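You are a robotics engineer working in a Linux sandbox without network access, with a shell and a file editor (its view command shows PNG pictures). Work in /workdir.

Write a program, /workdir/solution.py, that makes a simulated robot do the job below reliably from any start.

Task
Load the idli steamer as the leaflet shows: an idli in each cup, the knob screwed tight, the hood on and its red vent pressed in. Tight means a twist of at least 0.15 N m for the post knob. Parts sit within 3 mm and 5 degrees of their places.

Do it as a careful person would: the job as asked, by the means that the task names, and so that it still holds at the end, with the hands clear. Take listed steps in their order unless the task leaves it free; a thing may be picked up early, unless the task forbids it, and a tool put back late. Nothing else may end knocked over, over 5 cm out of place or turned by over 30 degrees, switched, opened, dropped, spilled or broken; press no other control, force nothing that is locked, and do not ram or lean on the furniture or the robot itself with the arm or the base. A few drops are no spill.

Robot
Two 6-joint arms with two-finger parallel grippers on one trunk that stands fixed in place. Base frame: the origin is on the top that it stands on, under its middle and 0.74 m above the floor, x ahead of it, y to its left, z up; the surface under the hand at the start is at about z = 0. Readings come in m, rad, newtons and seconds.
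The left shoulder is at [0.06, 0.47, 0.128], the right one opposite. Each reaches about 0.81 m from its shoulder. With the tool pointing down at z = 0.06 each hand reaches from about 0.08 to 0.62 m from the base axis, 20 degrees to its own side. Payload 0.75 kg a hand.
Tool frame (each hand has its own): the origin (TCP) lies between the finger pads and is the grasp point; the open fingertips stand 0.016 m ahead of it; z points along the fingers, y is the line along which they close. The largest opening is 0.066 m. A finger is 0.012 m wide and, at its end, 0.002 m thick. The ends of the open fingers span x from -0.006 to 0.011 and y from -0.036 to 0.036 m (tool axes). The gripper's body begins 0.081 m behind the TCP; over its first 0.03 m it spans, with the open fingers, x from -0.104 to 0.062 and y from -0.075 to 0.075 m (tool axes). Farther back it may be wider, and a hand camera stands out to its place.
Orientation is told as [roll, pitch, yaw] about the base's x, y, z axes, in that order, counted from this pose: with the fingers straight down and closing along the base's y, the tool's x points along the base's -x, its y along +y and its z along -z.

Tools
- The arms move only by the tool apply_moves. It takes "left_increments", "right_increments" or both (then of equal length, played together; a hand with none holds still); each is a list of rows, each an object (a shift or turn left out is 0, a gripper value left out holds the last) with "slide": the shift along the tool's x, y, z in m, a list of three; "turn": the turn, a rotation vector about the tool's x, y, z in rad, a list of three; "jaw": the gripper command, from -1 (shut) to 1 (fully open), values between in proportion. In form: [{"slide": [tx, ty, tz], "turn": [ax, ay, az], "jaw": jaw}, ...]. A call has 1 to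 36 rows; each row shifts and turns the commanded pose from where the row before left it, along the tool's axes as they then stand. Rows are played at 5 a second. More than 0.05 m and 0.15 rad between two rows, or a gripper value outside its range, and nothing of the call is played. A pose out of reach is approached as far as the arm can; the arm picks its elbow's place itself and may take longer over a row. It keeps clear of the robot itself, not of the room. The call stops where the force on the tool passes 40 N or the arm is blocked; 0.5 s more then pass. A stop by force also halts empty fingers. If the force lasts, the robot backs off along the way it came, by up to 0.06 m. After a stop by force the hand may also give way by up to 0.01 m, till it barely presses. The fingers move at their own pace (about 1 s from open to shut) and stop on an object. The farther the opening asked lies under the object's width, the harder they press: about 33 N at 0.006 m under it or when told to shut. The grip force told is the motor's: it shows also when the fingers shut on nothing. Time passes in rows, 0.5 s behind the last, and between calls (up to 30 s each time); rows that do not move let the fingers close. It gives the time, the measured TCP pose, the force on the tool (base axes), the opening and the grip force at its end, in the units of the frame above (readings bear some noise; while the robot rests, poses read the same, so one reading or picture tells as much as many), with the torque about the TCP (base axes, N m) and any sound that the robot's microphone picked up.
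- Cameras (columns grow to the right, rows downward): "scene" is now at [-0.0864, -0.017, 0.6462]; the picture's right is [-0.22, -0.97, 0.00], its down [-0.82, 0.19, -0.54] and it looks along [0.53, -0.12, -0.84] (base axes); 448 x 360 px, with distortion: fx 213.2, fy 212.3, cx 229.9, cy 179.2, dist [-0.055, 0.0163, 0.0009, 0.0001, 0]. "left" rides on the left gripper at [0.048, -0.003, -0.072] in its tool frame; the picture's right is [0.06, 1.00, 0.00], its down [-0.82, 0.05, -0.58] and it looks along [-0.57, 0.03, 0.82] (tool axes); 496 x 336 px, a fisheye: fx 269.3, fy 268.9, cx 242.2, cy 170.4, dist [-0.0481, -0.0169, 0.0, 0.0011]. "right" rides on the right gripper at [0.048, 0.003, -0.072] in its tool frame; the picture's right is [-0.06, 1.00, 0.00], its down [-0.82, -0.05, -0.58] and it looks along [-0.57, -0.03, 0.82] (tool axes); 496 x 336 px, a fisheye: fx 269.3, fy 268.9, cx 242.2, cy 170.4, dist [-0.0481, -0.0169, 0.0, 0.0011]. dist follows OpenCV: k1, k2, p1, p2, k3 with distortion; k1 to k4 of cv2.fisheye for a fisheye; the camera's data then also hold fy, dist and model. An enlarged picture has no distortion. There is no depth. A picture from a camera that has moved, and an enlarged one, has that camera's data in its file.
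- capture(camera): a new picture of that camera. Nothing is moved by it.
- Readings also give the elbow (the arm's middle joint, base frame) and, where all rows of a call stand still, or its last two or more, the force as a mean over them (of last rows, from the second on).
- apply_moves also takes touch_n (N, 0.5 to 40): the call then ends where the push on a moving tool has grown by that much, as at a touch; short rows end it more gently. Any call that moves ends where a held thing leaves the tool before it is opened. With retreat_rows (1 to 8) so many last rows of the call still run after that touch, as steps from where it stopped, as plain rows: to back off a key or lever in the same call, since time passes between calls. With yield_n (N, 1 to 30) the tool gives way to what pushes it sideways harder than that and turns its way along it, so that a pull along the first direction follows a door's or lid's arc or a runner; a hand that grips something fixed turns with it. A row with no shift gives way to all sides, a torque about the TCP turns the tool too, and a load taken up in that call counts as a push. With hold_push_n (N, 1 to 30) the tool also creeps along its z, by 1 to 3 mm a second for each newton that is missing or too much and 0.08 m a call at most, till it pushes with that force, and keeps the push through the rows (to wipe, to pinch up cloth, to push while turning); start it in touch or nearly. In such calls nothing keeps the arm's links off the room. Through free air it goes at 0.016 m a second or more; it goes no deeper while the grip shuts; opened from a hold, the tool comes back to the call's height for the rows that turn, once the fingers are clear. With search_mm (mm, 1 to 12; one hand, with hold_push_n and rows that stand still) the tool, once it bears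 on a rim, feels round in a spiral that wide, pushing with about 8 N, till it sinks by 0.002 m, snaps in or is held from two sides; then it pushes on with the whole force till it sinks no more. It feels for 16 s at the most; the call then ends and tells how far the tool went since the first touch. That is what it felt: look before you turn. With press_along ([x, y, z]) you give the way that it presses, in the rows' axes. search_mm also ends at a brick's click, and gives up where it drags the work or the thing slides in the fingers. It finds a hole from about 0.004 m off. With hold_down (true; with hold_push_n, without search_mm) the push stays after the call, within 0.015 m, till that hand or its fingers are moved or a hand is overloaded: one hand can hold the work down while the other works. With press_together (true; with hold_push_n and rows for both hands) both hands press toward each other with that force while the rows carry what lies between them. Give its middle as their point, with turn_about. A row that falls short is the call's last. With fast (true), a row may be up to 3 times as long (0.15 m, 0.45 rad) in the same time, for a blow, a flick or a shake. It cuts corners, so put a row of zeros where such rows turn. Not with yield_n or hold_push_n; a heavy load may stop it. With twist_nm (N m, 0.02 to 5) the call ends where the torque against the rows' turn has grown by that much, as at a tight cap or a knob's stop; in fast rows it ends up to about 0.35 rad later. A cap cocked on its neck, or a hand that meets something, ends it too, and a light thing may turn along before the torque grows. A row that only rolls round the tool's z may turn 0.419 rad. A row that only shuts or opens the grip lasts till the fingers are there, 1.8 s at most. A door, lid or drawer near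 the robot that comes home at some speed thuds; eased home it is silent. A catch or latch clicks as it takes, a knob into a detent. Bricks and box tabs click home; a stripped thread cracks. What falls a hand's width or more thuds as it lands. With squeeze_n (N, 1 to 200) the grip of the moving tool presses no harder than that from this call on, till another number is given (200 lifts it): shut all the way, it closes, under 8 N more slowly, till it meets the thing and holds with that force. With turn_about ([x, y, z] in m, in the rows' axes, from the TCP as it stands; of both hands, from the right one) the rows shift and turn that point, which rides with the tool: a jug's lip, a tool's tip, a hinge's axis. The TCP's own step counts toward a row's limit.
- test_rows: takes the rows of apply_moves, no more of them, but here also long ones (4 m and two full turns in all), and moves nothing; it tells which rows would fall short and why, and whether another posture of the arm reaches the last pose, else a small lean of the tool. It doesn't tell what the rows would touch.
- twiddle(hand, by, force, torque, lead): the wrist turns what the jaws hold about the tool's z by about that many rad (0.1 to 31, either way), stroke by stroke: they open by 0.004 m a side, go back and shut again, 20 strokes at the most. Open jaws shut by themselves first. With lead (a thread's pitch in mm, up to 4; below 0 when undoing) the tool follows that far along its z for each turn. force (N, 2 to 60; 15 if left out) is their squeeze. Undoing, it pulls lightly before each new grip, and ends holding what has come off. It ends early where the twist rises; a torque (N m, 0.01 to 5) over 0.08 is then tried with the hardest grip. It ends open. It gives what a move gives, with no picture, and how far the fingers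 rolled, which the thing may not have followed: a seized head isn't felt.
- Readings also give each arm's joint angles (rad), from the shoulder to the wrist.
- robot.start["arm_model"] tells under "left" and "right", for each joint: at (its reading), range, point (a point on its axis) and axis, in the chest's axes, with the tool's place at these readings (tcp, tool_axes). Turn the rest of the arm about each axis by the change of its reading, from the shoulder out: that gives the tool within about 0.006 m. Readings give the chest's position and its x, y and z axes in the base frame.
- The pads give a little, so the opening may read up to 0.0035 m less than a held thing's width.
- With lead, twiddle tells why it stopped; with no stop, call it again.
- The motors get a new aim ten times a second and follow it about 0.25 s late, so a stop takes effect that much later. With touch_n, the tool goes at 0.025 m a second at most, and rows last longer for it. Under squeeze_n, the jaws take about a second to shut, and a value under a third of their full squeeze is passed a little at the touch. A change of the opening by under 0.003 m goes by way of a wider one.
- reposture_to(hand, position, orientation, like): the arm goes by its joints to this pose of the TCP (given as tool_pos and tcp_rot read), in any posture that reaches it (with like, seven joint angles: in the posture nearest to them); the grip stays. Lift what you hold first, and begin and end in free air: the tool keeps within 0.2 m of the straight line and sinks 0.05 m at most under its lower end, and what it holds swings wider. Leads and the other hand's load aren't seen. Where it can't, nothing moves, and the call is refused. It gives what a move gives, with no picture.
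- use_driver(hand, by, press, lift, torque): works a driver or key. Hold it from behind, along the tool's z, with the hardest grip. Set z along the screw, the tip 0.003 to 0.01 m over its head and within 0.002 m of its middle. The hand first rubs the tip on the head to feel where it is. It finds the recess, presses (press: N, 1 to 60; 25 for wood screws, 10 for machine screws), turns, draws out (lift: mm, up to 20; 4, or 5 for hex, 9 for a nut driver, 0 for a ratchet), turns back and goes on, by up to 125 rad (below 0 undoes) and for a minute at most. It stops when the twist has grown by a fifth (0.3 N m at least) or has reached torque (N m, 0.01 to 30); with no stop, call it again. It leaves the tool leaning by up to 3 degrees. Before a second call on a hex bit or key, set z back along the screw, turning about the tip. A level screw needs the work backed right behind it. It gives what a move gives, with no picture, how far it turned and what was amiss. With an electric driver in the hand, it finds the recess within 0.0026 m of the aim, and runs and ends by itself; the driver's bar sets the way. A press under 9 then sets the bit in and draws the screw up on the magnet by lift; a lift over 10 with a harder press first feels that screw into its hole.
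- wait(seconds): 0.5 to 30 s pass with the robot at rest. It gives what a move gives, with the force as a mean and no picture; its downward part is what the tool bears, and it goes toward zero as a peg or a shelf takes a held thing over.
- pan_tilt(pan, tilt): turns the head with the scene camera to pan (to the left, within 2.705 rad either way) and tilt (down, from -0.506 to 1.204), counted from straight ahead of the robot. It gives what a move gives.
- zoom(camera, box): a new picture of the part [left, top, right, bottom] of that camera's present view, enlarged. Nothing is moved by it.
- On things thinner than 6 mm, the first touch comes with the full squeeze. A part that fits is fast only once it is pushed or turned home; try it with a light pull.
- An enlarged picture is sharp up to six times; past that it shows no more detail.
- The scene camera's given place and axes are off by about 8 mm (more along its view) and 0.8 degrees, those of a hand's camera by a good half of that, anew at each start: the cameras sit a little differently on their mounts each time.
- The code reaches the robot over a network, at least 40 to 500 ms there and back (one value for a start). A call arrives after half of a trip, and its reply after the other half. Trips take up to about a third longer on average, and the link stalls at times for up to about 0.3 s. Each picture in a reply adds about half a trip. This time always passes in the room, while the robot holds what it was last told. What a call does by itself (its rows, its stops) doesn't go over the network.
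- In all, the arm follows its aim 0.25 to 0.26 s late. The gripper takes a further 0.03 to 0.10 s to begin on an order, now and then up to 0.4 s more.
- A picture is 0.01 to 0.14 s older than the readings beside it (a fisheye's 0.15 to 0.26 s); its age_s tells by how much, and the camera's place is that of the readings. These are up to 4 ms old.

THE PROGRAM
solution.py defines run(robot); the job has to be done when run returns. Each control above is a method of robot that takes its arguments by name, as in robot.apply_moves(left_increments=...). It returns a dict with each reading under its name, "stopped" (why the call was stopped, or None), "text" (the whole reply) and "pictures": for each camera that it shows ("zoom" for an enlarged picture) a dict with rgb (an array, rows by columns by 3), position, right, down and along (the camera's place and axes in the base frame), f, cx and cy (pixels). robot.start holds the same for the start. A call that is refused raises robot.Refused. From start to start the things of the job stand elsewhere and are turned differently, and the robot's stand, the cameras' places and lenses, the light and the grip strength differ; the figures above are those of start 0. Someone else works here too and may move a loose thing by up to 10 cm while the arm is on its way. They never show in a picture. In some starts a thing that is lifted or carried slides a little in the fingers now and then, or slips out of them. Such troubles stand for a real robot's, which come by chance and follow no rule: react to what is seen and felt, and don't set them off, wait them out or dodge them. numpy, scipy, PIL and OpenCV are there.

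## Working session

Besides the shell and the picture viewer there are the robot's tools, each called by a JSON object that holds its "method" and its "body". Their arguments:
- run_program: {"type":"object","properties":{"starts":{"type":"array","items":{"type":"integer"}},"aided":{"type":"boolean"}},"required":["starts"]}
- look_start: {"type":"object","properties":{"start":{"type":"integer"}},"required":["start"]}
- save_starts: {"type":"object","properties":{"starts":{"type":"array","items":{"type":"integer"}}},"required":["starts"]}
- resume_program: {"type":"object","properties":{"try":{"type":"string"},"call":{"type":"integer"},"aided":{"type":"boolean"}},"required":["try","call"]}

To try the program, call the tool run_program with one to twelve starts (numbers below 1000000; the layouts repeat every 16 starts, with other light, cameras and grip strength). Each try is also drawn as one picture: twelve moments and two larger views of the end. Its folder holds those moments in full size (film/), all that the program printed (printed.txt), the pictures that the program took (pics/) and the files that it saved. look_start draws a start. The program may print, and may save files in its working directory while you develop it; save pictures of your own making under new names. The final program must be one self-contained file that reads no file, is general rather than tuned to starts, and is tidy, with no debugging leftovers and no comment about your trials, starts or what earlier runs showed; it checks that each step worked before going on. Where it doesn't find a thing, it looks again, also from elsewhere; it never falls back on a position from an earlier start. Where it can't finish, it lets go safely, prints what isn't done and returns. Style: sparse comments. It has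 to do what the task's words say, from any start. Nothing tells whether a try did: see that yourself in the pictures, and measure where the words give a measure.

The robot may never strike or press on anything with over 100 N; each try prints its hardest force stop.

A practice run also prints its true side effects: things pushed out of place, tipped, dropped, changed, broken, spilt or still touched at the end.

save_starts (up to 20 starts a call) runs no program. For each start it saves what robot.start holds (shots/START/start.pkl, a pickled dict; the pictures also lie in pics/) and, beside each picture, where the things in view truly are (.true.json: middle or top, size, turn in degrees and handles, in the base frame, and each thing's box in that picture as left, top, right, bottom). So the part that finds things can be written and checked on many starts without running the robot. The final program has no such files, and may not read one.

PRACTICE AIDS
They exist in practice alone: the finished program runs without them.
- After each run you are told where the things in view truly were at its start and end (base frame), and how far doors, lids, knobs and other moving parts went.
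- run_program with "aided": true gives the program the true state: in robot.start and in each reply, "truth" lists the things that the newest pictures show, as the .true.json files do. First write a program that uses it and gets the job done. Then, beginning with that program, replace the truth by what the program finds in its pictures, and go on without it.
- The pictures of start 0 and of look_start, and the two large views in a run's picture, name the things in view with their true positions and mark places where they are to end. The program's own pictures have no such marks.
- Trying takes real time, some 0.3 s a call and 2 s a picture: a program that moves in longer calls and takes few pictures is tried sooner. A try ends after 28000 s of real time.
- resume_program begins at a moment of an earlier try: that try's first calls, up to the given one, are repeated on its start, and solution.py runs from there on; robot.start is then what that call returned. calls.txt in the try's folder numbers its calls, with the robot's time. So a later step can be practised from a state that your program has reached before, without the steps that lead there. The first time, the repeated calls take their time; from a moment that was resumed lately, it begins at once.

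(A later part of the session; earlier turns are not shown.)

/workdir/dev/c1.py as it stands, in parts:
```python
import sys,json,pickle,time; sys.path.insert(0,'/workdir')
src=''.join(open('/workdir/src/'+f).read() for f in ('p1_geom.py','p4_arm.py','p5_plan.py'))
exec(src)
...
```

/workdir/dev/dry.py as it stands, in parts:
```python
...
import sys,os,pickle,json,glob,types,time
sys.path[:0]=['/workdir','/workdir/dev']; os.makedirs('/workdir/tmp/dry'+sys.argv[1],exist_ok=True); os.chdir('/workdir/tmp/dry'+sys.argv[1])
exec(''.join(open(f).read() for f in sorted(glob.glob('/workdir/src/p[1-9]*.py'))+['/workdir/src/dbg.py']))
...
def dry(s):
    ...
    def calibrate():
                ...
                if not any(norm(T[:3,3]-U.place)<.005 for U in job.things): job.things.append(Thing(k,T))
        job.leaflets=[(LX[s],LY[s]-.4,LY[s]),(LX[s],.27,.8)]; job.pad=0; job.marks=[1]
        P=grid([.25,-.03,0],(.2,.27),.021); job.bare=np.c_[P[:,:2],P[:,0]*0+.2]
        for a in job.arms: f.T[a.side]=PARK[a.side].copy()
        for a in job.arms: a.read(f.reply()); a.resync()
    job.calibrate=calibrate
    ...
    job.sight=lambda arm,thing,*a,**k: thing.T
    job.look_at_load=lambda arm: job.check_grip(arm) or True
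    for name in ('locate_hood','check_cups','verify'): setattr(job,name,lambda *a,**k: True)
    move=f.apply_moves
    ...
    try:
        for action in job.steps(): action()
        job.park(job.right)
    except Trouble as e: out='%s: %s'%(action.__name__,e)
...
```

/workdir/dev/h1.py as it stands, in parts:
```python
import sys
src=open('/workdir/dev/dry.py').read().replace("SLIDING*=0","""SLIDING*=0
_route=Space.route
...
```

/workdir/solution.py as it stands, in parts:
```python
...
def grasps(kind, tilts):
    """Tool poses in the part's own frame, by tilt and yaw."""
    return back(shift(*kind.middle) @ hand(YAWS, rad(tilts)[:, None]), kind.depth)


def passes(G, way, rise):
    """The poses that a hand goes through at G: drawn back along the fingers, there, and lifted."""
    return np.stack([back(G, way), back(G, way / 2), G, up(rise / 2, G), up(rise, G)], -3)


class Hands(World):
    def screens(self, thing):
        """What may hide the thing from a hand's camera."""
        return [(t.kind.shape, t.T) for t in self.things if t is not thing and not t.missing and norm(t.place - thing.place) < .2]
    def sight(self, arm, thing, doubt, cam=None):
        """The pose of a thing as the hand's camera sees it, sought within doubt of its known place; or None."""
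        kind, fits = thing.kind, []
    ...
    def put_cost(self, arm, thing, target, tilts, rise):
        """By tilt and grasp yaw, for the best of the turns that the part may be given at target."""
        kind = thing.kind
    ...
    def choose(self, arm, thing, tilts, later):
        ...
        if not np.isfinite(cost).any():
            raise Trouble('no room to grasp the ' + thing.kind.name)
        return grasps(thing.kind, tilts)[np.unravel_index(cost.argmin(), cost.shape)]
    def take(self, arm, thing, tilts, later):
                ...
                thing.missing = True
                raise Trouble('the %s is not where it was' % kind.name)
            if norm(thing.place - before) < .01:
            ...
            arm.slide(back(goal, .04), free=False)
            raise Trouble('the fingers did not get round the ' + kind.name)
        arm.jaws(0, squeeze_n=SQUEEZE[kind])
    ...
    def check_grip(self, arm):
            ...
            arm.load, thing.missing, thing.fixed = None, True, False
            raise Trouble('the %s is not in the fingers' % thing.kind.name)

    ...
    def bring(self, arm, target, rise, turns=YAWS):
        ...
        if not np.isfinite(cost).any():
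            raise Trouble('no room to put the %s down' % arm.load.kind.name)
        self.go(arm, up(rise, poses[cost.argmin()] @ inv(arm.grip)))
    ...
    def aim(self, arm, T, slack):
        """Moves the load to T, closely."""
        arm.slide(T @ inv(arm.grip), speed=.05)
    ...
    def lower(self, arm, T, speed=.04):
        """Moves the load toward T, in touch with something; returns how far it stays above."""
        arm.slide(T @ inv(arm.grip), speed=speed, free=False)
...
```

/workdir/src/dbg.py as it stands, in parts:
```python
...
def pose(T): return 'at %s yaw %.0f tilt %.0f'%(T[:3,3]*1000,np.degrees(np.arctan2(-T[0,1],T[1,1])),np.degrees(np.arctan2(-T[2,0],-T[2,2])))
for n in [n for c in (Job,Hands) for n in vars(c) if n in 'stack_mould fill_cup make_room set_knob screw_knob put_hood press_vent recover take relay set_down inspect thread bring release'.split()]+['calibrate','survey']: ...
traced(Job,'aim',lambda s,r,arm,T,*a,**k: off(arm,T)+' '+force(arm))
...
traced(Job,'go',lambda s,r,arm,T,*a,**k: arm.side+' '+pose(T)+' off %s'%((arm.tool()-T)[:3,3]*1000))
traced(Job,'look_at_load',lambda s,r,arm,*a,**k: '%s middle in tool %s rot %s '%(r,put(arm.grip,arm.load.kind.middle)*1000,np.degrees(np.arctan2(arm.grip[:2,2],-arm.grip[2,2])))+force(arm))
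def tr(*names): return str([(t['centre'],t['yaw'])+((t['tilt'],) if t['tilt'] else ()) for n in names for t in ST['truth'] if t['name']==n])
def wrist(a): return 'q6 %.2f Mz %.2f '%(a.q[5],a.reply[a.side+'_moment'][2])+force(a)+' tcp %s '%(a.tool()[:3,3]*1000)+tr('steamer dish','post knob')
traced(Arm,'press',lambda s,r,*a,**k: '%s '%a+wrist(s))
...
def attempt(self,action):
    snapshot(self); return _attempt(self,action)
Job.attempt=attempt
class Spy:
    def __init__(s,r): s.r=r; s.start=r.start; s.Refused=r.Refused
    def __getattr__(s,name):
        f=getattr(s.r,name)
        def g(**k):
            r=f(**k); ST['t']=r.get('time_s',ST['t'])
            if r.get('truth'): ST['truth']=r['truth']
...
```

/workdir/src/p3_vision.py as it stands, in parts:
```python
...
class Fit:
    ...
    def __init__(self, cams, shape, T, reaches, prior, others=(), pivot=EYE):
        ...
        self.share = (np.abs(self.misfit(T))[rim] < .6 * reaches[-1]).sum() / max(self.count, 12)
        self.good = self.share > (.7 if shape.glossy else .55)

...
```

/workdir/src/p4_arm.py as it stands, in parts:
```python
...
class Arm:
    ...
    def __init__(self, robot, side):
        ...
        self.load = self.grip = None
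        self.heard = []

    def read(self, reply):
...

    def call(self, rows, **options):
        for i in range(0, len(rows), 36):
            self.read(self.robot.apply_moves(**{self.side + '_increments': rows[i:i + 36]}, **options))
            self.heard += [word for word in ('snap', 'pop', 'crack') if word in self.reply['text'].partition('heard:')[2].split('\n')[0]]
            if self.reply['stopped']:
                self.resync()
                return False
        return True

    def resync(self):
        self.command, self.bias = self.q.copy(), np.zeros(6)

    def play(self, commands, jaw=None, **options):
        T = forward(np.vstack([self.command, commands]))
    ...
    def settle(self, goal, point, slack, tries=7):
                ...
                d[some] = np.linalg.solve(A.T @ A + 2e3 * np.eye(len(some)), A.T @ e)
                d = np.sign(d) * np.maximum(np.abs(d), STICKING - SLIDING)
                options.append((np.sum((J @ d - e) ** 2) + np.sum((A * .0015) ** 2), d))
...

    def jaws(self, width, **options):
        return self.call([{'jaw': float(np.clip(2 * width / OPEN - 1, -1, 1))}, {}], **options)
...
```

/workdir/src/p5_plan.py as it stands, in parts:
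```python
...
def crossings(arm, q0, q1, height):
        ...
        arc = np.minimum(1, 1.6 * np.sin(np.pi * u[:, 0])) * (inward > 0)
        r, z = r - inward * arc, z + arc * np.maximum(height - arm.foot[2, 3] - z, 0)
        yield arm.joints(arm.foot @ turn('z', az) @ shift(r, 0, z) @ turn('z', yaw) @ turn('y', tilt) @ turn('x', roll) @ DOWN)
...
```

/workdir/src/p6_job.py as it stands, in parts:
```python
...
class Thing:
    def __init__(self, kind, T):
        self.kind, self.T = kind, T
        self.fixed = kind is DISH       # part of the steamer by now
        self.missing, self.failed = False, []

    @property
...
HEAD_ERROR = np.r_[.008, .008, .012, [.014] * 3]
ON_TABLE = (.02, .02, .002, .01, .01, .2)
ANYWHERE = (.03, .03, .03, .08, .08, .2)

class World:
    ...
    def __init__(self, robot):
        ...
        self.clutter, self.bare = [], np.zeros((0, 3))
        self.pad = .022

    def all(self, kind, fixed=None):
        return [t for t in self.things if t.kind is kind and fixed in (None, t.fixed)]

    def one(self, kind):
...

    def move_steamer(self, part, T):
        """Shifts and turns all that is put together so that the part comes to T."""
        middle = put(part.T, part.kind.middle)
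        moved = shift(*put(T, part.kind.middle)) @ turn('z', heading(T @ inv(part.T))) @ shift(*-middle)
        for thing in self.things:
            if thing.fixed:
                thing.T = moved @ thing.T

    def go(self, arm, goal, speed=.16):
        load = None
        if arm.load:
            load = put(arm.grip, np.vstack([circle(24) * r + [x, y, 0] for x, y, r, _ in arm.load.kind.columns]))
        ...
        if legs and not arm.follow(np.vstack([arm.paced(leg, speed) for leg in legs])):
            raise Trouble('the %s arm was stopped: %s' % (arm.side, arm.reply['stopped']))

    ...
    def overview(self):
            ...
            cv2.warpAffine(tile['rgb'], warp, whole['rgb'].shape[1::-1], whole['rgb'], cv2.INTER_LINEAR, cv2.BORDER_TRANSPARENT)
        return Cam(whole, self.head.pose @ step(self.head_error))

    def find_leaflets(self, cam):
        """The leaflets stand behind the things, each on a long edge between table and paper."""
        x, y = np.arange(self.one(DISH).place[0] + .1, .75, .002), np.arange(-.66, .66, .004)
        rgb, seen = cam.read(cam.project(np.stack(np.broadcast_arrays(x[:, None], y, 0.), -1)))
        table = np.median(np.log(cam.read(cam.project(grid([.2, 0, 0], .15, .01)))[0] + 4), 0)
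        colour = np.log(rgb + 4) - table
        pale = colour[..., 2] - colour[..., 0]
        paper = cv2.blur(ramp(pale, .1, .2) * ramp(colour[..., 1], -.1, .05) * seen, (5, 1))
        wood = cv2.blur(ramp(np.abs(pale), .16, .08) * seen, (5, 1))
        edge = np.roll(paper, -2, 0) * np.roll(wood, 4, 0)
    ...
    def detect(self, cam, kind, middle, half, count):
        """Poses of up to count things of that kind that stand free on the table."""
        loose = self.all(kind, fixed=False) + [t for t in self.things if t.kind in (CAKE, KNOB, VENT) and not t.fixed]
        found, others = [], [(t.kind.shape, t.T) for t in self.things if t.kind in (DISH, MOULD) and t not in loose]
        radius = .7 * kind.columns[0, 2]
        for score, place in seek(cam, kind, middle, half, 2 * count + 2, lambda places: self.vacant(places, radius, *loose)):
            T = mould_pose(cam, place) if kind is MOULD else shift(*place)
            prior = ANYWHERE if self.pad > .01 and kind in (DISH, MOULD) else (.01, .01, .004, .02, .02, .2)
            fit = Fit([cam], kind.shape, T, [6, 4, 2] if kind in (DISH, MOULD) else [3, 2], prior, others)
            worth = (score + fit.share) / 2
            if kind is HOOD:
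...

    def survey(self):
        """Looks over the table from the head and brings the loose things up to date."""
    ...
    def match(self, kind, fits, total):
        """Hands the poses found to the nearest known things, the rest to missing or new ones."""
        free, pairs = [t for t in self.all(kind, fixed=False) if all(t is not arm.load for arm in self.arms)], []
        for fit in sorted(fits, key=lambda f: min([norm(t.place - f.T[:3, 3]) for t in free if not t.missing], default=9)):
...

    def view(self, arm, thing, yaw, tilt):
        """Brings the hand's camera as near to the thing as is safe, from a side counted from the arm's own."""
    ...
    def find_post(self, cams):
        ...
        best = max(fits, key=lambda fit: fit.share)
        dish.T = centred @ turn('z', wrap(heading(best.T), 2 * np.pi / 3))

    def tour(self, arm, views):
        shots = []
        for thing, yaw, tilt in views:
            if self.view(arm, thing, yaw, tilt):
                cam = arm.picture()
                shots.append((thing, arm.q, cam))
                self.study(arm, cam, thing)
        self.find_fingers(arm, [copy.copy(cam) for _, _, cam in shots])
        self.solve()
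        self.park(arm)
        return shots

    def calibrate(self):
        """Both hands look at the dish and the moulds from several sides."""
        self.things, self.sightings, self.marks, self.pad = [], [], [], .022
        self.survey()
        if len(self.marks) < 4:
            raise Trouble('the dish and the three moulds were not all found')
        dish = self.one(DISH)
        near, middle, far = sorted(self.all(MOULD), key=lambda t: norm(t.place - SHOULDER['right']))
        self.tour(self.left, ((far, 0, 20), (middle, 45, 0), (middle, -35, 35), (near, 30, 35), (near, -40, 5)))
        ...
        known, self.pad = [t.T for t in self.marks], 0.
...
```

View /workdir/tmp/v.png

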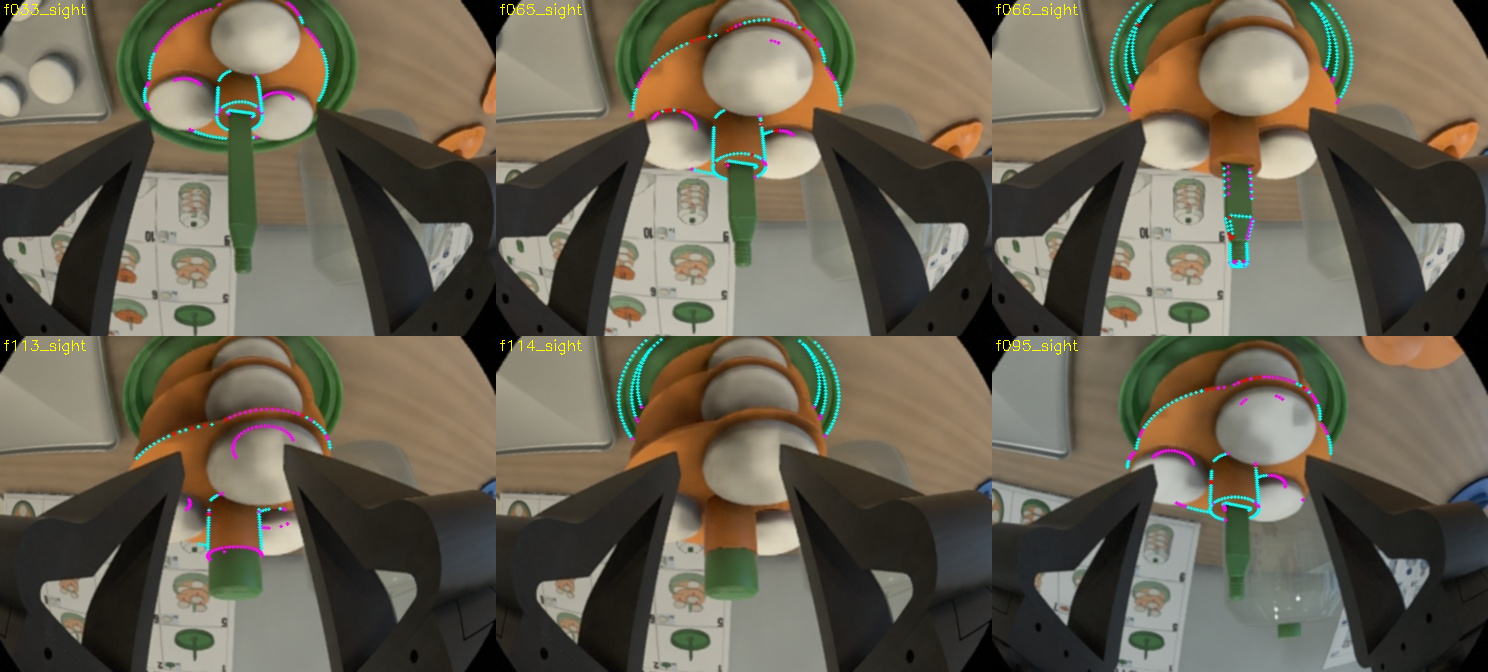

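```bash
cd /workdir && cp -r src tmp/src_v2 && cat > dev/ed1.py <<'E'
import sys; sys.path[:0]=['/workdir/dev']
from sub import *
sub('p3_vision.py',("self.good = self.share > (.7 if shape.glossy else .55)","self.good = self.share > (.7 if shape.glossy or shape.colour == 'white' else .55)"))

redef('p4_arm.py','    def call(self, rows','''
    def call(self, rows, **options):
        """False where the rows were stopped or fell short; the command is then what the joints read."""
        self.read(self.robot.apply_moves(**{self.side + '_increments': rows}, **options))
        text = self.reply['text']
        self.heard += [word for word in ('snap', 'pop', 'crack') if word in text.partition('heard:')[2].split('\\n')[0]]
        self.fault = self.reply['stopped'] or 'out of reach' in text and 'out of reach'
        if self.fault:
            self.command, self.bias = self.q.copy(), np.zeros(6)
        return not self.fault
''')
redef('p4_arm.py','    def resync(self)','@@')
sub('p4_arm.py',("@@\n\n",""),("        self.heard = []\n","        self.heard, self.fault = [], None\n"))
redef('p4_arm.py','    def play(self, commands','''
    def play(self, commands, **options):
        for part in np.split(commands, range(36, len(commands), 36)):
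            T = forward(np.vstack([self.command, part]))
            if not self.call([{'slide': d[:3].tolist(), 'turn': d[3:].tolist()} for d in gap(inv(T[:-1]) @ T[1:])], **options):
                return False
            self.command = part[-1]
        return True
''')
sub('p4_arm.py',("d = np.sign(d) * np.maximum(np.abs(d), STICKING - SLIDING)","d = np.sign(d) * np.clip(np.abs(d), STICKING - SLIDING, .025)"))
sub('p5_plan.py',("r, z = r - inward * arc, z +","r, z = np.maximum(r - inward * arc, np.minimum(r, .24)), z +"))

sub('p6_job.py',
("""        self.fixed = kind is DISH       # part of the steamer by now
        self.missing, self.failed = False, []
""","""        self.aboard = self.home = kind is DISH      # it lies on the steamer; it sits there as it should
        self.missing, self.failed, self.bearing = False, [], None
"""),
("ON_TABLE = (.02, .02, .002, .01, .01, .2)\n","THIRD, PLAY = 2 * np.pi / 3, rad(8)\n"),
("""        self.pad = .022

    def all(self, kind, fixed=None):
        return [t for t in self.things if t.kind is kind and fixed in (None, t.fixed)]
""","""        self.tiers, self.calibrated, self.pad = [], False, 0.

    def all(self, kind, aboard=None):
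        return [t for t in self.things if t.kind is kind and aboard in (None, t.aboard)]
"""),
("raise Trouble('the %s arm was stopped: %s' % (arm.side, arm.reply['stopped']))","raise Trouble('the %s arm was stopped: %s' % (arm.side, arm.fault))"),
("""        return Cam(whole, self.head.pose @ step(self.head_error))
""","""        return Cam(whole, self.head.pose @ step(self.head_error))

    def check_steamer(self):
        \"\"\"Makes sure from the head that nobody has moved the steamer.\"\"\"
        dish = self.one(DISH)
        picture = self.robot.zoom(camera='scene', box=self.head.box(dish.hull(.02)))['pictures']['zoom']
        score = likeness(Cam(picture, self.head.pose @ step(self.head_error)), DISH, grid(dish.place, .004, .004), .005).max()
        if score < .1:
            raise Trouble('the steamer is not where it was')
        return score
"""),
("""        loose = self.all(kind, fixed=False) + [t for t in self.things if t.kind in (CAKE, KNOB, VENT) and not t.fixed]
""","""        loose = [t for t in self.things if (kind is DISH if t.aboard else t.kind in (kind, CAKE, KNOB, VENT))]
"""),
("""        found, others = [], [(t.kind.shape, t.T) for t in self.things if t.kind in (DISH, MOULD) and t not in loose]
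""","""        found, others = [], [(t.kind.shape, t.T) for t in self.things if t.kind in (DISH, MOULD) and t not in loose and not t.missing]
"""),
("prior = ANYWHERE if self.pad > .01 and kind in (DISH, MOULD) else","prior = ANYWHERE if self.pad and kind in (DISH, MOULD) else"),
("""            fit = Fit([cam], kind.shape, T, [6, 4, 2] if kind in (DISH, MOULD) else [3, 2], prior, others)
""","""            stack = [(MOULD.shape, T @ inv(self.one(DISH).T) @ t.T) for t in self.tiers if kind is DISH]
            fit = Fit([cam], kind.shape, T, [6, 4, 2] if kind in (DISH, MOULD) else [3, 2], prior, others + stack)
"""),
("self.all(kind, fixed=False) if all(t is not arm.load","self.all(kind, aboard=False) if all(t is not arm.load"),
)
redef('p6_job.py','    def move_steamer(','''
    def move_steamer(self, part, T):
        """Brings the part to T and the steamer with it; a mould may tilt and turn a little by itself."""
        yaw = wrap(heading(T) - heading(self.one(DISH).T), THIRD) if part.kind is MOULD else 0
        moved = shift(*put(T, part.kind.middle)) @ turn('z', yaw * (abs(yaw) > PLAY)) @ shift(*-put(part.T, part.kind.middle))
        own, floor = T @ inv(part.T), part.place[2] - .003
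        for thing in self.things:
            if thing.aboard:
                carried = part.kind is MOULD and thing.kind in (MOULD, CAKE) and thing.place[2] > floor
                thing.T = (own if carried else moved) @ thing.T
''')
redef('p6_job.py','    def survey(self)','''
    def find_steamer(self, cam):
        dish = self.one(DISH)
        for fit in self.detect(cam, DISH, *((dish.place * [1, 1, 0], .13) if dish else AREA), 1):
            T = shift(*fit.T[:2, 3])
            if dish is None:
                dish = Thing(DISH, T)
                self.things.append(dish)
                self.note('head', np.zeros(6), dish, cam, fit)
            elif self.calibrated and norm(T[:2, 3] - dish.place[:2]) > .012:
                self.move_steamer(dish, T)
                self.calibrated = bool(self.tiers)
                for top in self.tiers[-1:]:
                    self.move_steamer(top, top.T @ turn('z', wrap(heading(mould_pose(cam, top.place)) - heading(top.T), THIRD)))
            dish.bearing = unit(put(inv(cam.pose), fit.T[:3, 3]))

    def survey(self):
        """Looks over the table from the head and brings the things on it up to date."""
        for arm in self.arms:
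            self.park(arm)
        cam, self.clutter = self.overview(), []
        self.find_steamer(cam)
        for kind, total in ((MOULD, 3), (HOOD, 1), (KNOB, 1), (VENT, 1), (CAKE, 9)):
            if kind is HOOD and not self.leaflets and self.one(DISH):
                self.find_leaflets(cam)
            if kind is KNOB:
                self.mask(cam, [t for t in self.things if t.aboard or t.kind is HOOD and not t.missing])
            wanted = total - len(self.all(kind, aboard=True))
            for thing, fit in self.match(kind, self.detect(cam, kind, *AREA, wanted) if wanted else [], total):
                thing.bearing = unit(put(inv(cam.pose), fit.T[:3, 3]))
                if kind is MOULD and self.pad:
                    self.note('head', np.zeros(6), thing, cam, fit)
        self.map_table(cam)
''')
redef('p6_job.py','    def view(self','''
    def view(self, arm, point, yaw, tilt, near=.2):
        """Brings the hand's camera as near to the point as is safe, from a side counted from the arm's own."""
        toward = point - arm.foot[:3, 3]
        reach = np.arange(near, .42, .02)
        poses = (shift(*point) @ hand(np.arctan2(toward[1], toward[0]) + rad(yaw), rad(tilt))
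                 @ shift(-.048 + .276 * reach, 0, .072 - .961 * reach))
        space, stay = self.space(), np.stack([poses, poses], 1)
        good = np.flatnonzero(np.maximum(space.cost(arm, stay, OPEN), space.cost(arm, stay, 0)) < 2)
        if len(good):
            self.go(arm, poses[good[0]])
        return len(good) > 0
''')
redef('p6_job.py','    def tour(self','''
    def tour(self, arm, views):
        shots = []
        for thing, yaw, tilt in views:
            self.pad = .02 if sum(s[0] == arm.side for s in self.sightings) > 2 else .04
            if self.view(arm, thing.place + [0, 0, .025], yaw, tilt):
                cam = arm.picture()
                shots.append((thing, arm.q, cam))
                self.study(arm, cam, thing)
        if sum(s[0] == arm.side for s in self.sightings) < 4:
            raise Trouble('the %s hand saw too little to check its camera' % arm.side)
        self.find_fingers(arm, [copy.copy(cam) for _, _, cam in shots])
        self.solve()
        self.park(arm)
        return shots
''')
redef('p6_job.py','    def calibrate(self','''
    def calibrate(self):
        """Both hands look at the dish and the moulds from several sides."""
        for arm in self.arms:
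            self.park(arm)
        self.things, self.sightings, self.marks, self.pad = [], [], [], .02
        self.survey()
        if len(self.marks) < 4:
            raise Trouble('the dish and the three moulds were not all found')
        dish = self.one(DISH)
        near, middle, far = sorted(self.all(MOULD), key=lambda t: norm(t.place - SHOULDER['right']))
        self.tour(self.left, ((far, 0, 20), (middle, 45, 0), (middle, -35, 35), (near, 30, 35), (near, -40, 5)))
        shots = self.tour(self.right, ((near, -30, 35), (middle, 0, 35), (near, 35, 10), (dish, 40, 30), (dish, 0, 0),
                                       (dish, -60, 10), (dish, -25, 40), (dish, 110, -15)))
        known, self.pad = [(t.T, t.bearing) for t in self.marks], 0.
        self.survey()
        if any(norm(t.bearing - bearing) > .007 for t, (_, bearing) in zip(self.marks, known)):
            raise Trouble('something was moved while the cameras were checked')
        for thing, (T, _) in zip(self.marks, known):
            thing.T = T
        for _, q, cam in shots:
            cam.pose = self.right.tool(q) @ self.right.lens()
        self.find_post([cam for thing, _, cam in shots if thing is dish])
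        self.calibrated = True
''')
sub('p6_job.py',("dish.T = centred @ turn('z', wrap(heading(best.T), 2 * np.pi / 3))","dish.T = centred @ turn('z', wrap(heading(best.T), THIRD))"))
E
python3 dev/ed1.py && cat > src/p7_work.py <<'E'


# ------------------------------------------------------- taking and putting

YAWS = rad(np.arange(0, 360, 7.5))
THIRDS = THIRD * np.arange(3)
SQUEEZE = {CAKE: 10, MOULD: 200, KNOB: 200, VENT: 200, HOOD: 200}
HOVER = {CAKE: .05, MOULD: .085, KNOB: .05, VENT: .05, HOOD: .06}
SPIRAL = np.vstack([np.zeros(3), .002 * circle(6), .004 * circle(10)])
SLIPS = [EYE, shift(0, 0, .006), shift(.006), shift(-.006), turn('y', .15), turn('y', -.15), turn('y', .3), turn('y', -.3)]
CLEARING = np.array([.25, -.08, 0])


def up(height, T):
    return shift(0, 0, height) @ T


def back(T, way):
    return T @ shift(0, 0, -way)


def opening(kind, spare):
    return min(kind.width + spare, OPEN)


def grasps(kind, tilts):
    """Tool poses in the part's own frame, by tilt and yaw."""
    return back(shift(*kind.middle) @ hand(YAWS, rad(tilts)[:, None]), kind.depth)


def passes(G, way, rise):
    """The poses that a hand goes through at G: drawn back along the fingers, there, and lifted."""
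    return np.stack([back(G, way), back(G, way / 2), G, up(rise / 2, G), up(rise, G)], -3)


def best_of(fits, enough=.85):
    """The first fit that is good enough, else the best."""
    tried = []
    for fit in fits:
        if fit.share > enough:
            return fit
        tried.append(fit)
    return max(tried, key=lambda fit: fit.share)


class Hands(World):

    def screens(self, thing):
        """What may hide the thing from a hand's camera."""
        return [(t.kind.shape, t.T) for t in self.things if t is not thing and not t.missing and norm(t.place - thing.place) < .2]

    def sight(self, arm, thing, doubt, cam=None):
        """The pose of a thing as the hand's camera sees it, sought within doubt of its known place; or None."""
        kind = thing.kind
        cam = cam or arm.picture(None if kind is DISH else thing.hull(doubt))
        tip = .03 if kind is CAKE or thing.aboard and kind is not DISH else .005
        prior = (.008, .008, .002 if thing.aboard or kind is CAKE else .0012, tip, tip, .1 if kind is MOULD else .001)

        def guesses():
            if doubt < .01 or thing.aboard:
                yield thing.T
            for _, place in seek(cam, kind, thing.place, doubt, 3) if doubt >= .01 else ():
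                guess = shift(*place - thing.place) @ thing.T
                if kind is MOULD and norm(place - thing.place) > .015:
                    guess = guess @ turn('z', wrap(heading(mould_pose(cam, place)) - heading(guess), THIRD))
                yield guess
            if doubt >= .01 and not thing.aboard:
                yield from shift(*np.vstack([np.zeros(3), .007 * circle(5)]).T) @ thing.T

        fit = best_of(Fit([cam], POST if kind is DISH else kind.shape, T, narrowing(cam, put(T, kind.middle), min(doubt, .006)),
                          prior, self.screens(thing), shift(*kind.middle)) for T in guesses())
        return fit.T if fit.good else None

    def look(self, arm, thing, doubt=.025, cam=None):
        """Brings a thing's pose up to date; the whole steamer goes with any part that sits on it."""
        T = self.sight(arm, thing, doubt, cam)
        if T is not None and thing.home:
            self.move_steamer(thing, T)
        elif T is not None:
            thing.T = T
        return T is not None

    def pick_cost(self, arm, thing, tilts, gone=(), extra=()):
        kind = thing.kind
        poses = thing.T @ grasps(kind, tilts)
        cost = self.space(thing, *gone, extra=extra).cost(arm, passes(poses, HOVER[kind], .03), opening(kind, .013))
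        for pose in thing.failed:
            cost += 3 * ramp(norm((poses - pose)[..., :3, :3].reshape(*cost.shape, 9)), 1.2, 0)
        return cost

    def put_cost(self, arm, thing, target, tilts, rise):
        """By tilt and grasp yaw, for the best of the turns that the part may be given at target."""
        kind = thing.kind
        cost = self.space(thing).cost(arm, passes(target @ grasps(kind, tilts), .03, rise), opening(kind, .008))
        if kind is MOULD and target[2, 3] > .01:
            return np.tile(cost.reshape(len(tilts), 3, -1).min(1), 3)
        return cost.min(1, keepdims=True)

    def grasp(self, arm, thing, tilts, later):
        """Shuts the fingers on the thing with the best grasp, given what each would cost later on."""
        kind = thing.kind
        for _ in range(3):
            cost, before = self.pick_cost(arm, thing, tilts) + later, thing.place
            if not np.isfinite(cost).any():
                raise Trouble('no room to grasp the ' + kind.name)
            grasp = grasps(kind, tilts)[np.unravel_index(cost.argmin(), cost.shape)]
            thing.failed.append(thing.T @ grasp)
            self.go(arm, back(thing.T @ grasp, HOVER[kind]))
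            if not self.look(arm, thing):
                thing.missing, thing.aboard = not thing.home, thing.home
                raise Trouble('the %s is not where it was' % kind.name)
            if norm(thing.place - before) < .01:
                break
            thing.failed.pop()
        goal = thing.T @ grasp
        arm.jaws(opening(kind, .013))
        arm.slide(back(goal, .012))
        arm.slide(goal, speed=.04, free=False)
        if not arm.settle(goal, [0, 0, kind.depth], (.001, .001, .025)) and norm((arm.tool() - goal)[:3, 3]) > .003:
            arm.slide(back(goal, .04), free=False)
            raise Trouble('the fingers did not get round the ' + kind.name)
        arm.jaws(0, squeeze_n=SQUEEZE[kind])
        arm.load, arm.grip = thing, inv(arm.tool()) @ thing.T
        arm.grip[1, 3] -= put(arm.grip, kind.middle)[1]
        self.check_grip(arm)

    def take(self, arm, thing, tilts, later):
        self.grasp(arm, thing, tilts, later)
        thing.aboard = False
        arm.slide(up(.025, arm.tool()))
        self.look_at_load(arm)
        thing.failed = []

    def check_grip(self, arm):
        thing = arm.load
        thing.T = arm.tool() @ arm.grip
        if abs(arm.width + .001 - thing.kind.width) > .005:
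            arm.load, thing.missing, thing.aboard = None, not thing.home, thing.home
            raise Trouble('the %s is not in the fingers' % thing.kind.name)

    def look_at_load(self, arm):
        """Measures how the load lies in the fingers; returns how far it has slid."""
        self.check_grip(arm)
        thing, kind = arm.load, arm.load.kind
        cam, before = arm.picture(thing.hull(.012)), thing.hull()
        pivot = inv(arm.grip) @ shift(0, 0, kind.depth)
        prior = (.002 if kind is KNOB else .004, .0007, .004, .015, .04 if kind in (CAKE, KNOB) else .1, .015)
        fit = best_of((Fit([cam], kind.shape, thing.T @ pivot @ slip @ inv(pivot), narrowing(cam, thing.place, doubt), prior, pivot=pivot)
                       for slip, doubt in [(EYE, .002)] + [(slip, .006) for slip in SLIPS]), .8)
        if fit.share < .5:
            raise Trouble('the %s lies badly in the fingers' % kind.name)
        thing.T, arm.grip = fit.T, inv(arm.tool()) @ fit.T
        return norm(thing.hull() - before).max()

    def room(self, arm, target, rise, turns=YAWS):
        """The cost of putting the load at target, for each of the turns about target's axis."""
        poses = target @ turn('z', turns) @ inv(arm.grip)
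        return self.space().cost(arm, passes(poses, .03, rise), opening(arm.load.kind, .008))

    def bring(self, arm, target, rise, turns=YAWS):
        """Carries the load to rise above target; returns the best of the turns."""
        cost = self.room(arm, target, rise, turns)
        if not np.isfinite(cost).any():
            raise Trouble('no room to put the %s down' % arm.load.kind.name)
        turned = turn('z', turns[cost.argmin()])
        self.go(arm, up(rise, target @ turned @ inv(arm.grip)))
        if self.look_at_load(arm) > .004 and not np.isfinite(self.room(arm, target @ turned, rise, np.zeros(1))).all():
            raise Trouble('the %s has slid too far in the fingers' % arm.load.kind.name)
        return turned

    def aim(self, arm, T, slack):
        """Moves the load to T, closely."""
        for _ in range(3):
            arm.slide(T @ inv(arm.grip), speed=.05)
            arm.settle(T @ inv(arm.grip), arm.grip[:3, 3], slack)
            if self.look_at_load(arm) < .0012:
                break

    def lower(self, arm, T, speed=.04):
        """Moves the load toward T, in touch with something; returns how far it stays above."""
        arm.slide(T @ inv(arm.grip), speed=speed, free=False)
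        self.check_grip(arm)
        return arm.load.place[2] - T[2, 3]

    def release(self, arm, way=.03):
        thing, arm.load = arm.load, None
        arm.jaws(opening(thing.kind, .008))
        arm.slide(back(arm.tool(), way))

    def set_down(self, arm, spot):
        thing = arm.load
        spot = spot @ self.bring(arm, spot, .03)
        self.lower(arm, up(-.002, spot))
        self.release(arm)
        thing.T = shift(*thing.place[:2]) @ turn('z', heading(thing.T))

    def spots(self, thing):
        """Free places on the table, the handiest first."""
        radius = thing.kind.columns[0, 2] + .028
        places = self.bare[self.bare[:, 2] > radius] * [1, 1, 0]
        places = places[self.vacant(places, radius, thing) & (places[:, 0] > .1)]
        return shift(*places[np.argsort(norm(places - CLEARING))].T)

    def relay(self, thing, tilts, gone=(), extra=()):
        """Moves a thing to where the right hand can grasp it with one of the tilts, if there is such a place."""
        anyhow = np.arange(-30, 61, 10)
        for arm in sorted(self.arms, key=lambda arm: norm(thing.place - arm.foot[:3, 3]) + .1 * (arm is self.left)):
            pick = self.pick_cost(arm, thing, anyhow)
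            for spot in self.spots(thing)[:120 * (pick.min() < 12):3]:
                if self.pick_cost(self.right, Thing(thing.kind, spot), tilts, [thing, *gone], extra).min() < 1.5:
                    later = self.put_cost(arm, thing, spot, anyhow, .03)
                    if later.min() < 1.5 and (pick + later).min() < 14:
                        self.park(self.left if arm is self.right else self.right)
                        self.take(arm, thing, anyhow, later)
                        self.set_down(arm, spot)
                        self.park(self.left)
                        return
E
cat > src/p8_steps.py <<'E'


# ------------------------------------------------------------------ the job

ROLL_LIMIT = 2.7
KNOB_SEAT, VENT_SEAT, HOOD_TOP = (COLLAR + 3 * HUB) * MM, .1663, .176
TIGHT = .33
TRIES = 7


class Job(Hands):

    def __init__(self, robot):
        super().__init__(robot)
        self.checked = 0

    def seated(self, kind):
        return [t for t in self.all(kind) if t.home]

    def find(self, kind):
        """The things of a kind that are still to be put; one that lies badly on the steamer comes first."""
        for again in (False, True):
            if again:
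                self.survey()
            found = [t for t in self.all(kind) if not t.home and not t.missing]
            if found:
                return [t for t in found if t.aboard] or found
        raise Trouble('no %s was found' % kind.name)

    def inspect(self):
        """Measures from above where the steamer stands; returns the picture."""
        arm, dish = self.right, self.one(DISH)
        top = (self.tiers or [dish])[-1]
        for yaw, tilt in ((0, -5), (-40, 5), (30, 15)):
            if self.view(arm, top.place + [0, 0, .02], yaw, tilt, max(.2, .26 - top.place[2])):
                cam = arm.picture(np.vstack([dish.hull(.01), top.hull(.015)]))
                if self.look(arm, top, .025, cam):
                    self.look(arm, dish, .003, cam)
                    return cam
        raise Trouble('the steamer is not where it was')

    def thread(self, arm, seat, top, depth, slack):
        """Lowers the load by depth into or over what it meets at the height top above seat."""
        for offset in SPIRAL:
            there = shift(*offset) @ seat
            self.aim(arm, up(top + .0025, there), slack)
            if self.lower(arm, up(top - depth, there), speed=.02) < depth / 2:
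                return there
            self.lower(arm, up(top + .006, there))
            self.look_at_load(arm)
        raise Trouble('the %s does not go on' % arm.load.kind.name)

    def full_stack(self):
        """Stand-ins for the steamer when it is loaded."""
        top = up((COLLAR + 2 * HUB) * MM, self.one(DISH).T)
        return [Thing(MOULD, top)] + [Thing(CAKE, top @ shift(*(cup + [0, 0, CUP_FLOOR]) * MM)) for cup in CUPS]

    def make_room(self):
        """The knob and the vent are moved now if the loaded steamer would be in the way of taking them."""
        gone, extra = self.all(MOULD, aboard=False) + self.all(CAKE, aboard=False), self.full_stack()
        for kind, tilts in ((KNOB, np.zeros(1)), (VENT, np.arange(0, 31, 10))):
            for thing in self.all(kind, aboard=False):
                if not thing.missing and self.pick_cost(self.right, thing, tilts, gone, extra).min() > 4:
                    self.relay(thing, tilts, gone, extra)
            gone, extra = gone + self.all(KNOB) + self.all(HOOD), extra + [Thing(HOOD, up(LEDGE * MM, self.one(DISH).T))]

    def stack_mould(self):
        arm, dish, tilts = self.right, self.one(DISH), np.arange(35, 56, 5)
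        if self.tiers:
            self.survey()
        self.make_room()
        height = (COLLAR + HUB * len(self.tiers)) * MM
        top = STUD_TOP * MM - height
        mould = min(self.find(MOULD), key=lambda t: norm(t.place - SHOULDER['right']))
        later = self.put_cost(arm, mould, up(height, dish.T), tilts, top + .015)
        if norm(mould.place - SHOULDER['right']) > .735 or not (self.pick_cost(arm, mould, tilts) + later).min() < later.min() + 3:
            self.relay(mould, tilts)
        self.inspect()
        self.take(arm, mould, tilts, later)
        seat = up(height, dish.T)
        seat = seat @ self.bring(arm, seat, top + .015, THIRDS)
        self.check_steamer()
        seat = self.thread(arm, seat, top, .012, (.0006, .001, .012))
        if self.lower(arm, up(-.002, seat)) > .005 and self.lower(arm, up(-.012, seat)) > .015:
            self.lower(arm, up(top + .01, seat))
            raise Trouble('the mould does not go down the post')
        mould.T, mould.aboard, mould.home = seat, True, True
        self.tiers.append(mould)
        self.release(arm, .06)
        self.look(arm, mould, .007)

    def cups(self):
        return [upright(self.tiers[-1].T @ shift(*(cup + [0, 0, CUP_FLOOR]) * MM)) for cup in CUPS]

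    def fill_cup(self):
        arm, mould, tilts = self.right, self.tiers[-1], np.arange(-25, 26, 5)
        loose = self.find(CAKE)
        plans = {i: self.put_cost(arm, loose[0], cup, tilts, .035) for i, cup in enumerate(self.cups())
                 if all(norm(t.place - cup[:3, 3]) > .02 for t in self.seated(CAKE))}
        order = sorted(plans, key=lambda i: -min(plans[i].min(), 50) + 99 * np.isinf(plans[i].min()))
        later = plans[order[0]]
        # Those that the growing stack will hem in go first.
        costs = [(self.pick_cost(arm, t, tilts) + later).min() - min(self.pick_cost(arm, t, tilts[::2], extra=self.full_stack()).min(), 8)
                 for t in loose]
        idli = loose[np.argmin(costs)]
        if not np.isfinite(min(costs)):
            self.relay(idli, tilts[[later.argmin()]])
        self.take(arm, idli, tilts, later)

        def cup(index, off):
            return shift(*off * unit((self.cups()[index][:3, 3] - mould.place) * [1, 1, 0])) @ self.cups()[index]

        index = next((i for i in order if np.isfinite(self.room(arm, cup(i, .006), .035)).any()), order[0])
        turned = self.bring(arm, cup(index, .006), .035)
        if not self.look(arm, mould, .007):
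            self.check_steamer()
        arm.slide(up(.008, cup(index, .004)) @ turned @ inv(arm.grip))
        self.aim(arm, up(.002, cup(index, .0005)) @ turned, (.0008, .001, .04))
        idli.T, idli.aboard = cup(index, 0), True
        self.release(arm, .04)
        cam = arm.picture()
        self.look(arm, mould, .004, cam)
        self.check_cup(idli, cam, .004)

    def check_cup(self, idli, cam, slack):
        cup = min(self.cups(), key=lambda cup: norm(cup[:3, 3] - idli.place))
        T = self.sight(self.right, idli, .006, cam)
        idli.home = T is None or norm(put(T, CAKE.middle)[:2] - put(idli.T, CAKE.middle)[:2]) < slack
        if not idli.home:
            idli.T = T
            raise Trouble('an idli does not sit in its cup')
        return cup

    def check_tier(self):
        """Looks at the full mould from above."""
        cam, mould = self.inspect(), self.tiers[-1]
        for idli in self.seated(CAKE):
            if idli.place[2] > mould.place[2] - .003:
                self.check_cup(idli, cam, .003)
        self.checked = len(self.tiers)

    def set_knob(self):
        arm, knob, tilts = self.right, self.find(KNOB)[0], np.zeros(1)
        dish = self.one(DISH)
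        later = self.put_cost(arm, knob, up(STUD_TOP * MM, dish.T), tilts, .035)
        if not (self.pick_cost(arm, knob, tilts) + later).min() < 12:
            self.relay(knob, tilts)
        self.take(arm, knob, tilts, later)
        turned = self.bring(arm, up(STUD_TOP * MM, dish.T), .035)
        if not self.look(arm, self.tiers[-1], .007):
            self.check_steamer()
        seat = up(STUD_TOP * MM, dish.T) @ turned
        self.aim(arm, up(.003, seat), (.0005, .001, .012))
        self.lower(arm, up(-.004, seat), speed=.015)
        knob.aboard = True

    def stroke(self, arm):
        """Turns the knob as far as the wrist goes, bearing down so that the dish stays; False where the twist rose."""
        while arm.q[5] < ROLL_LIMIT - .1:
            arm.press(13)
            if not arm.roll(min(ROLL_LIMIT - arm.q[5], 2.1), .06, twist_nm=.13):
                return False
        return True

    def tighten(self, arm):
        """Turns on in small steps; returns the last twist that was felt."""
        arm.press(18)
        felt = [0]
        while len(felt) < 30 and arm.q[5] < ROLL_LIMIT + .2 and felt[-1] < TIGHT and arm.roll(.02, .03):
            felt.append((arm.twist() + arm.reply['right_moment'][2]) / 2)
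        return felt[-1]

    def regrip(self, arm, knob):
        if arm.load:
            arm.press(0)
            arm.load = None
            arm.jaws(.054)
        else:
            cost = self.pick_cost(arm, knob, np.zeros(1))[0]
            above = up(.05, upright(knob.T) @ grasps(KNOB, np.zeros(1))[0, cost.argmin()])
            self.go(arm, above)
            arm.jaws(.054)
            if self.look(arm, knob, .012):
                arm.slide(shift(*put(knob.T, KNOB.middle) - put(above, [0, 0, KNOB.depth])) @ above)
        arm.roll(-ROLL_LIMIT - arm.q[5], .4)
        T = self.sight(arm, knob, .005)
        if T is None:
            knob.aboard, knob.missing = False, True
            raise Trouble('the knob is not to be seen on the post')
        self.move_steamer(knob, shift(*T[:2, 3], knob.place[2]))
        knob.T = upright(T)
        goal = shift(*put(T, KNOB.middle)) @ turn('z', heading(arm.tool() @ DOWN)) @ DOWN @ shift(-.001, 0, -KNOB.depth - .001)
        arm.settle(goal, [0, 0, KNOB.depth], (.001, .0015, .025))
        arm.jaws(0, squeeze_n=SQUEEZE[KNOB])
        arm.load, arm.grip = knob, inv(arm.tool()) @ knob.T
        self.check_grip(arm)

    def screw_knob(self):
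        arm, knob = self.right, self.one(KNOB)
        felt = 0 if arm.load else TIGHT / 2
        for _ in range(14):
            if not arm.load or arm.q[5] > ROLL_LIMIT - .1:
                self.regrip(arm, knob)
            felt = self.tighten(arm) if felt >= TIGHT / 2 or not self.stroke(arm) else 0
            self.check_grip(arm)
            if felt >= TIGHT:
                break
        arm.press(0)
        self.release(arm, .04)
        self.look(arm, self.tiers[-1], .007)
        self.look(arm, knob, .005)
        if felt < TIGHT or knob.place[2] - self.one(DISH).place[2] > KNOB_SEAT + .004:
            raise Trouble('the knob does not come tight on the mould')
        knob.home = True

    def put_hood(self):
        arm, dish, tilts, rise = self.right, self.one(DISH), np.arange(40, 61, 5), .165
        self.survey()
        self.make_room()
        hood = self.find(HOOD)[0]
        later = self.put_cost(arm, hood, up(LEDGE * MM, dish.T), tilts, rise)
        if not hood.aboard:
            if not (self.pick_cost(arm, hood, tilts) + later).min() < later.min() + 8:
                self.relay(hood, tilts)
            self.inspect()
        self.take(arm, hood, tilts, later)
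        seat = up(LEDGE * MM, dish.T)
        seat = seat @ self.bring(arm, seat, rise)
        self.check_steamer()
        self.aim(arm, up(.03, seat), (.001, .002, .01))
        self.aim(arm, up(.012, seat), (.0006, .001, .01))
        self.lower(arm, up(-.001, seat), speed=.02)
        hood.aboard = True
        self.release(arm, .06)
        self.look(arm, hood, .007)
        off = put(hood.T, HOOD.middle) - put(seat, HOOD.middle)
        if norm(off[:2]) > .004 or off[2] > .003:
            raise Trouble('the hood does not sit in the dish')
        hood.T, hood.home = shift(*off) @ seat, True

    def press_vent(self):
        arm, vent, hood, tilts = self.right, self.find(VENT)[0], self.one(HOOD), np.arange(0, 31, 10)
        later = self.put_cost(arm, vent, up(HOOD_TOP, hood.T), tilts, .03)
        if not (self.pick_cost(arm, vent, tilts) + later).min() < 12:
            self.relay(vent, tilts)
        self.take(arm, vent, tilts, later)
        turned = self.bring(arm, up(HOOD_TOP, hood.T), .03)
        if not self.look(arm, hood, .007):
            self.check_steamer()
        arm.heard = []
        self.thread(arm, up(VENT_SEAT, hood.T) @ turned, HOOD_TOP - VENT_SEAT, .008, (.0005, .001, .015))
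        for force in (15, 25):
            arm.press(force)
            if 'snap' in arm.heard:
                break
        arm.press(0)
        self.check_grip(arm)
        vent.aboard = True
        self.release(arm, .04)
        seen = self.look(arm, vent, .005)
        off = vent.place - put(hood.T, [0, 0, VENT_SEAT])
        if not (arm.heard[-1:] == ['snap'] and norm(off) < .005 or seen and norm(off[:2]) < .003 and off[2] < .001):
            raise Trouble('the vent is not pressed in')
        vent.home = True

    def put_aside(self, arm):
        """Frees the hand: the load is left on the steamer if it is there, else set down on the table."""
        self.check_grip(arm)
        if arm.load.aboard:
            arm.press(0)
            return self.release(arm, .04)
        for spot in self.spots(arm.load)[:150:3]:
            if self.room(arm, spot, .03).min() < 4:
                return self.set_down(arm, spot)
        raise Trouble('there is no free place for the ' + arm.load.kind.name)

    def recover(self):
        for arm in self.arms:
            if arm.load:
                self.put_aside(arm)
            arm.jaws(OPEN)
        if self.calibrated:
            self.survey()

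    def remaining(self):
        """The steps that are still to be done, in their order."""
        tiers, idlis, knob = len(self.tiers), len(self.seated(CAKE)), self.one(KNOB)
        steps = [] if self.calibrated else [self.calibrate]
        for tier in range(1, 4):
            steps += [self.stack_mould] * (tiers < tier) + [self.fill_cup] * min(3, 3 * tier - idlis)
            steps += [self.check_tier] * (self.checked < tier)
        steps += [self.set_knob] * (not (knob and knob.aboard))
        return steps + [s for s, kind in ((self.screw_knob, KNOB), (self.put_hood, HOOD), (self.press_vent, VENT)) if not self.seated(kind)]

    def attempt(self, action):
        try:
            action()
        except (Trouble, self.robot.Refused, ValueError, ArithmeticError, LookupError) as trouble:
            print('%s: %s' % (action.__name__.replace('_', ' '), trouble))
            return False
        return True


def run(robot):
    job = Job(robot)
    fewest, failures = np.inf, 0
    while job.remaining() and failures < TRIES:
        if len(job.remaining()) < fewest:
            fewest, failures = len(job.remaining()), 0
        if not job.attempt(job.remaining()[0]):
            failures += 1
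            any(job.attempt(job.recover) for _ in range(4))
    for arm in job.arms:
        job.attempt(lambda: job.park(arm))
    if job.remaining():
        print('Not done:', ', '.join(action.__name__.replace('_', ' ') for action in job.remaining()))
E
python3 - <<'E'
import sys; sys.path[:0]=['/workdir/dev']
from sub import *
sub('p4_arm.py',("""    def jaws(self, width""","""    def twist(self):
        \"\"\"The last joint's torque, from how far it trails its command.\"\"\"
        return (self.command - self.bias - self.q)[5] * STIFFNESS[5]

    def jaws(self, width"""))
sub('dbg.py',
("'stack_mould fill_cup make_room set_knob screw_knob put_hood press_vent recover take relay set_down inspect thread bring release'","'stack_mould fill_cup check_tier set_knob screw_knob put_hood press_vent recover take relay set_down inspect thread put_aside'"),
("'%s middle in tool %s rot %s '%(r,","'slid %.1f middle in tool %s rot %s '%(r*1000,"),
("def wrist(a): return 'q6 %.2f Mz %.2f '%(a.q[5],","def wrist(a): return 'q6 %.2f tw %.2f Mz %.2f '%(a.q[5],a.twist(),"),
("KINDS={","""traced(Job,'check_steamer',lambda s,r: '%.2f'%r)
traced(Job,'check_cup',lambda s,r,idli,*a: 'ok')
def rel():
    d=[t for t in ST['truth'] if t['name']=='steamer dish']
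    return d and str([((t['yaw']-d[0]['yaw']+60)%120-60,t['tilt']) for t in sorted(ST['truth'],key=lambda t:t['centre'][2]) if t['name']=='idli mould' and t['centre'][2]>.03])
_inspect=Job.inspect
def inspect(self):
    r=_inspect(self); d=self.one(DISH)
    log('  steamer',d.place*1000,'yaw %.1f'%np.degrees(wrap(heading(d.T)-np.pi/2,THIRD)),'top askew',[round(float(np.degrees(wrap(heading(t.T)-heading(d.T),THIRD))),1) for t in self.tiers[-1:]],'true',tr('steamer dish'),rel()); return r
Job.inspect=inspect
_detect=Job.detect
def detect(self,cam,kind,middle,half,count):
    r=_detect(self,cam,kind,middle,half,count)
    if kind is DISH or len(r)<count: log('  detect',kind.name,len(r),'of',count,[(f.T[:2,3]*1000,round(f.share,2)) for f in r[:1]])
    return r
Job.detect=detect
KINDS={"""),
("    snapshot(self); return _attempt(self,action)\n","""    snapshot(self)
    def loud():
        try: action()
        except Trouble: raise
        except Exception: log('!! EXC',traceback.format_exc()); raise
    loud.__name__=action.__name__
    return _attempt(self,loud)
"""))
s=open('/workdir/dev/dry.py').read()
s=s.replace("job.marks=[1]","job.marks=[1]; job.calibrated=True").replace("a.read(f.reply()); a.resync()","a.read(f.reply()); a.command=a.q.copy()")
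s=s.replace("job.check_grip(arm) or True","job.check_grip(arm) or 0.").replace("('locate_hood','check_cups','verify')","('check_steamer',)")
s=s.replace("        for action in job.steps(): action()\n","""        def screw():
            k=job.one(KNOB); job.release(job.right); k.T=up(KNOB_SEAT,job.one(DISH).T); k.home=True
        job.screw_knob=screw
        while job.remaining():
            action=job.remaining()[0]
            if action.__name__=='press_vent': job.right.press=lambda f: job.right.heard.append('snap')
            action()
""")
open('/workdir/dev/dry.py','w').write(s)
E
./build.sh && (OMP_NUM_THREADS=1 python3 dev/dry.py a 0 1 2 3 4 5 6 7 & OMP_NUM_THREADS=1 python3 dev/dry.py b 8 9 10 11 12 13 14 15; wait)
```

```text
 1785 11118 90779 solution.py
0 ok robot 383 s, 180 calls, cpu 12 s
8 ok robot 414 s, 193 calls, cpu 13 s
9 ok robot 436 s, 203 calls, cpu 11 s
1 ok robot 402 s, 192 calls, cpu 13 s
10 ok robot 423 s, 193 calls, cpu 13 s
2 ok robot 417 s, 193 calls, cpu 13 s
11 ok robot 417 s, 192 calls, cpu 13 s
3 ok robot 448 s, 204 calls, cpu 12 s
4 ok robot 441 s, 204 calls, cpu 11 s
12 ok robot 409 s, 192 calls, cpu 11 s
13 ok robot 417 s, 194 calls, cpu 13 s
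5 ok robot 423 s, 194 calls, cpu 14 s
14 ok robot 413 s, 192 calls, cpu 12 s
6 ok robot 416 s, 194 calls, cpu 14 s
15 ok robot 416 s, 193 calls, cpu 12 s
7 ok robot 412 s, 193 calls, cpu 13 s
```

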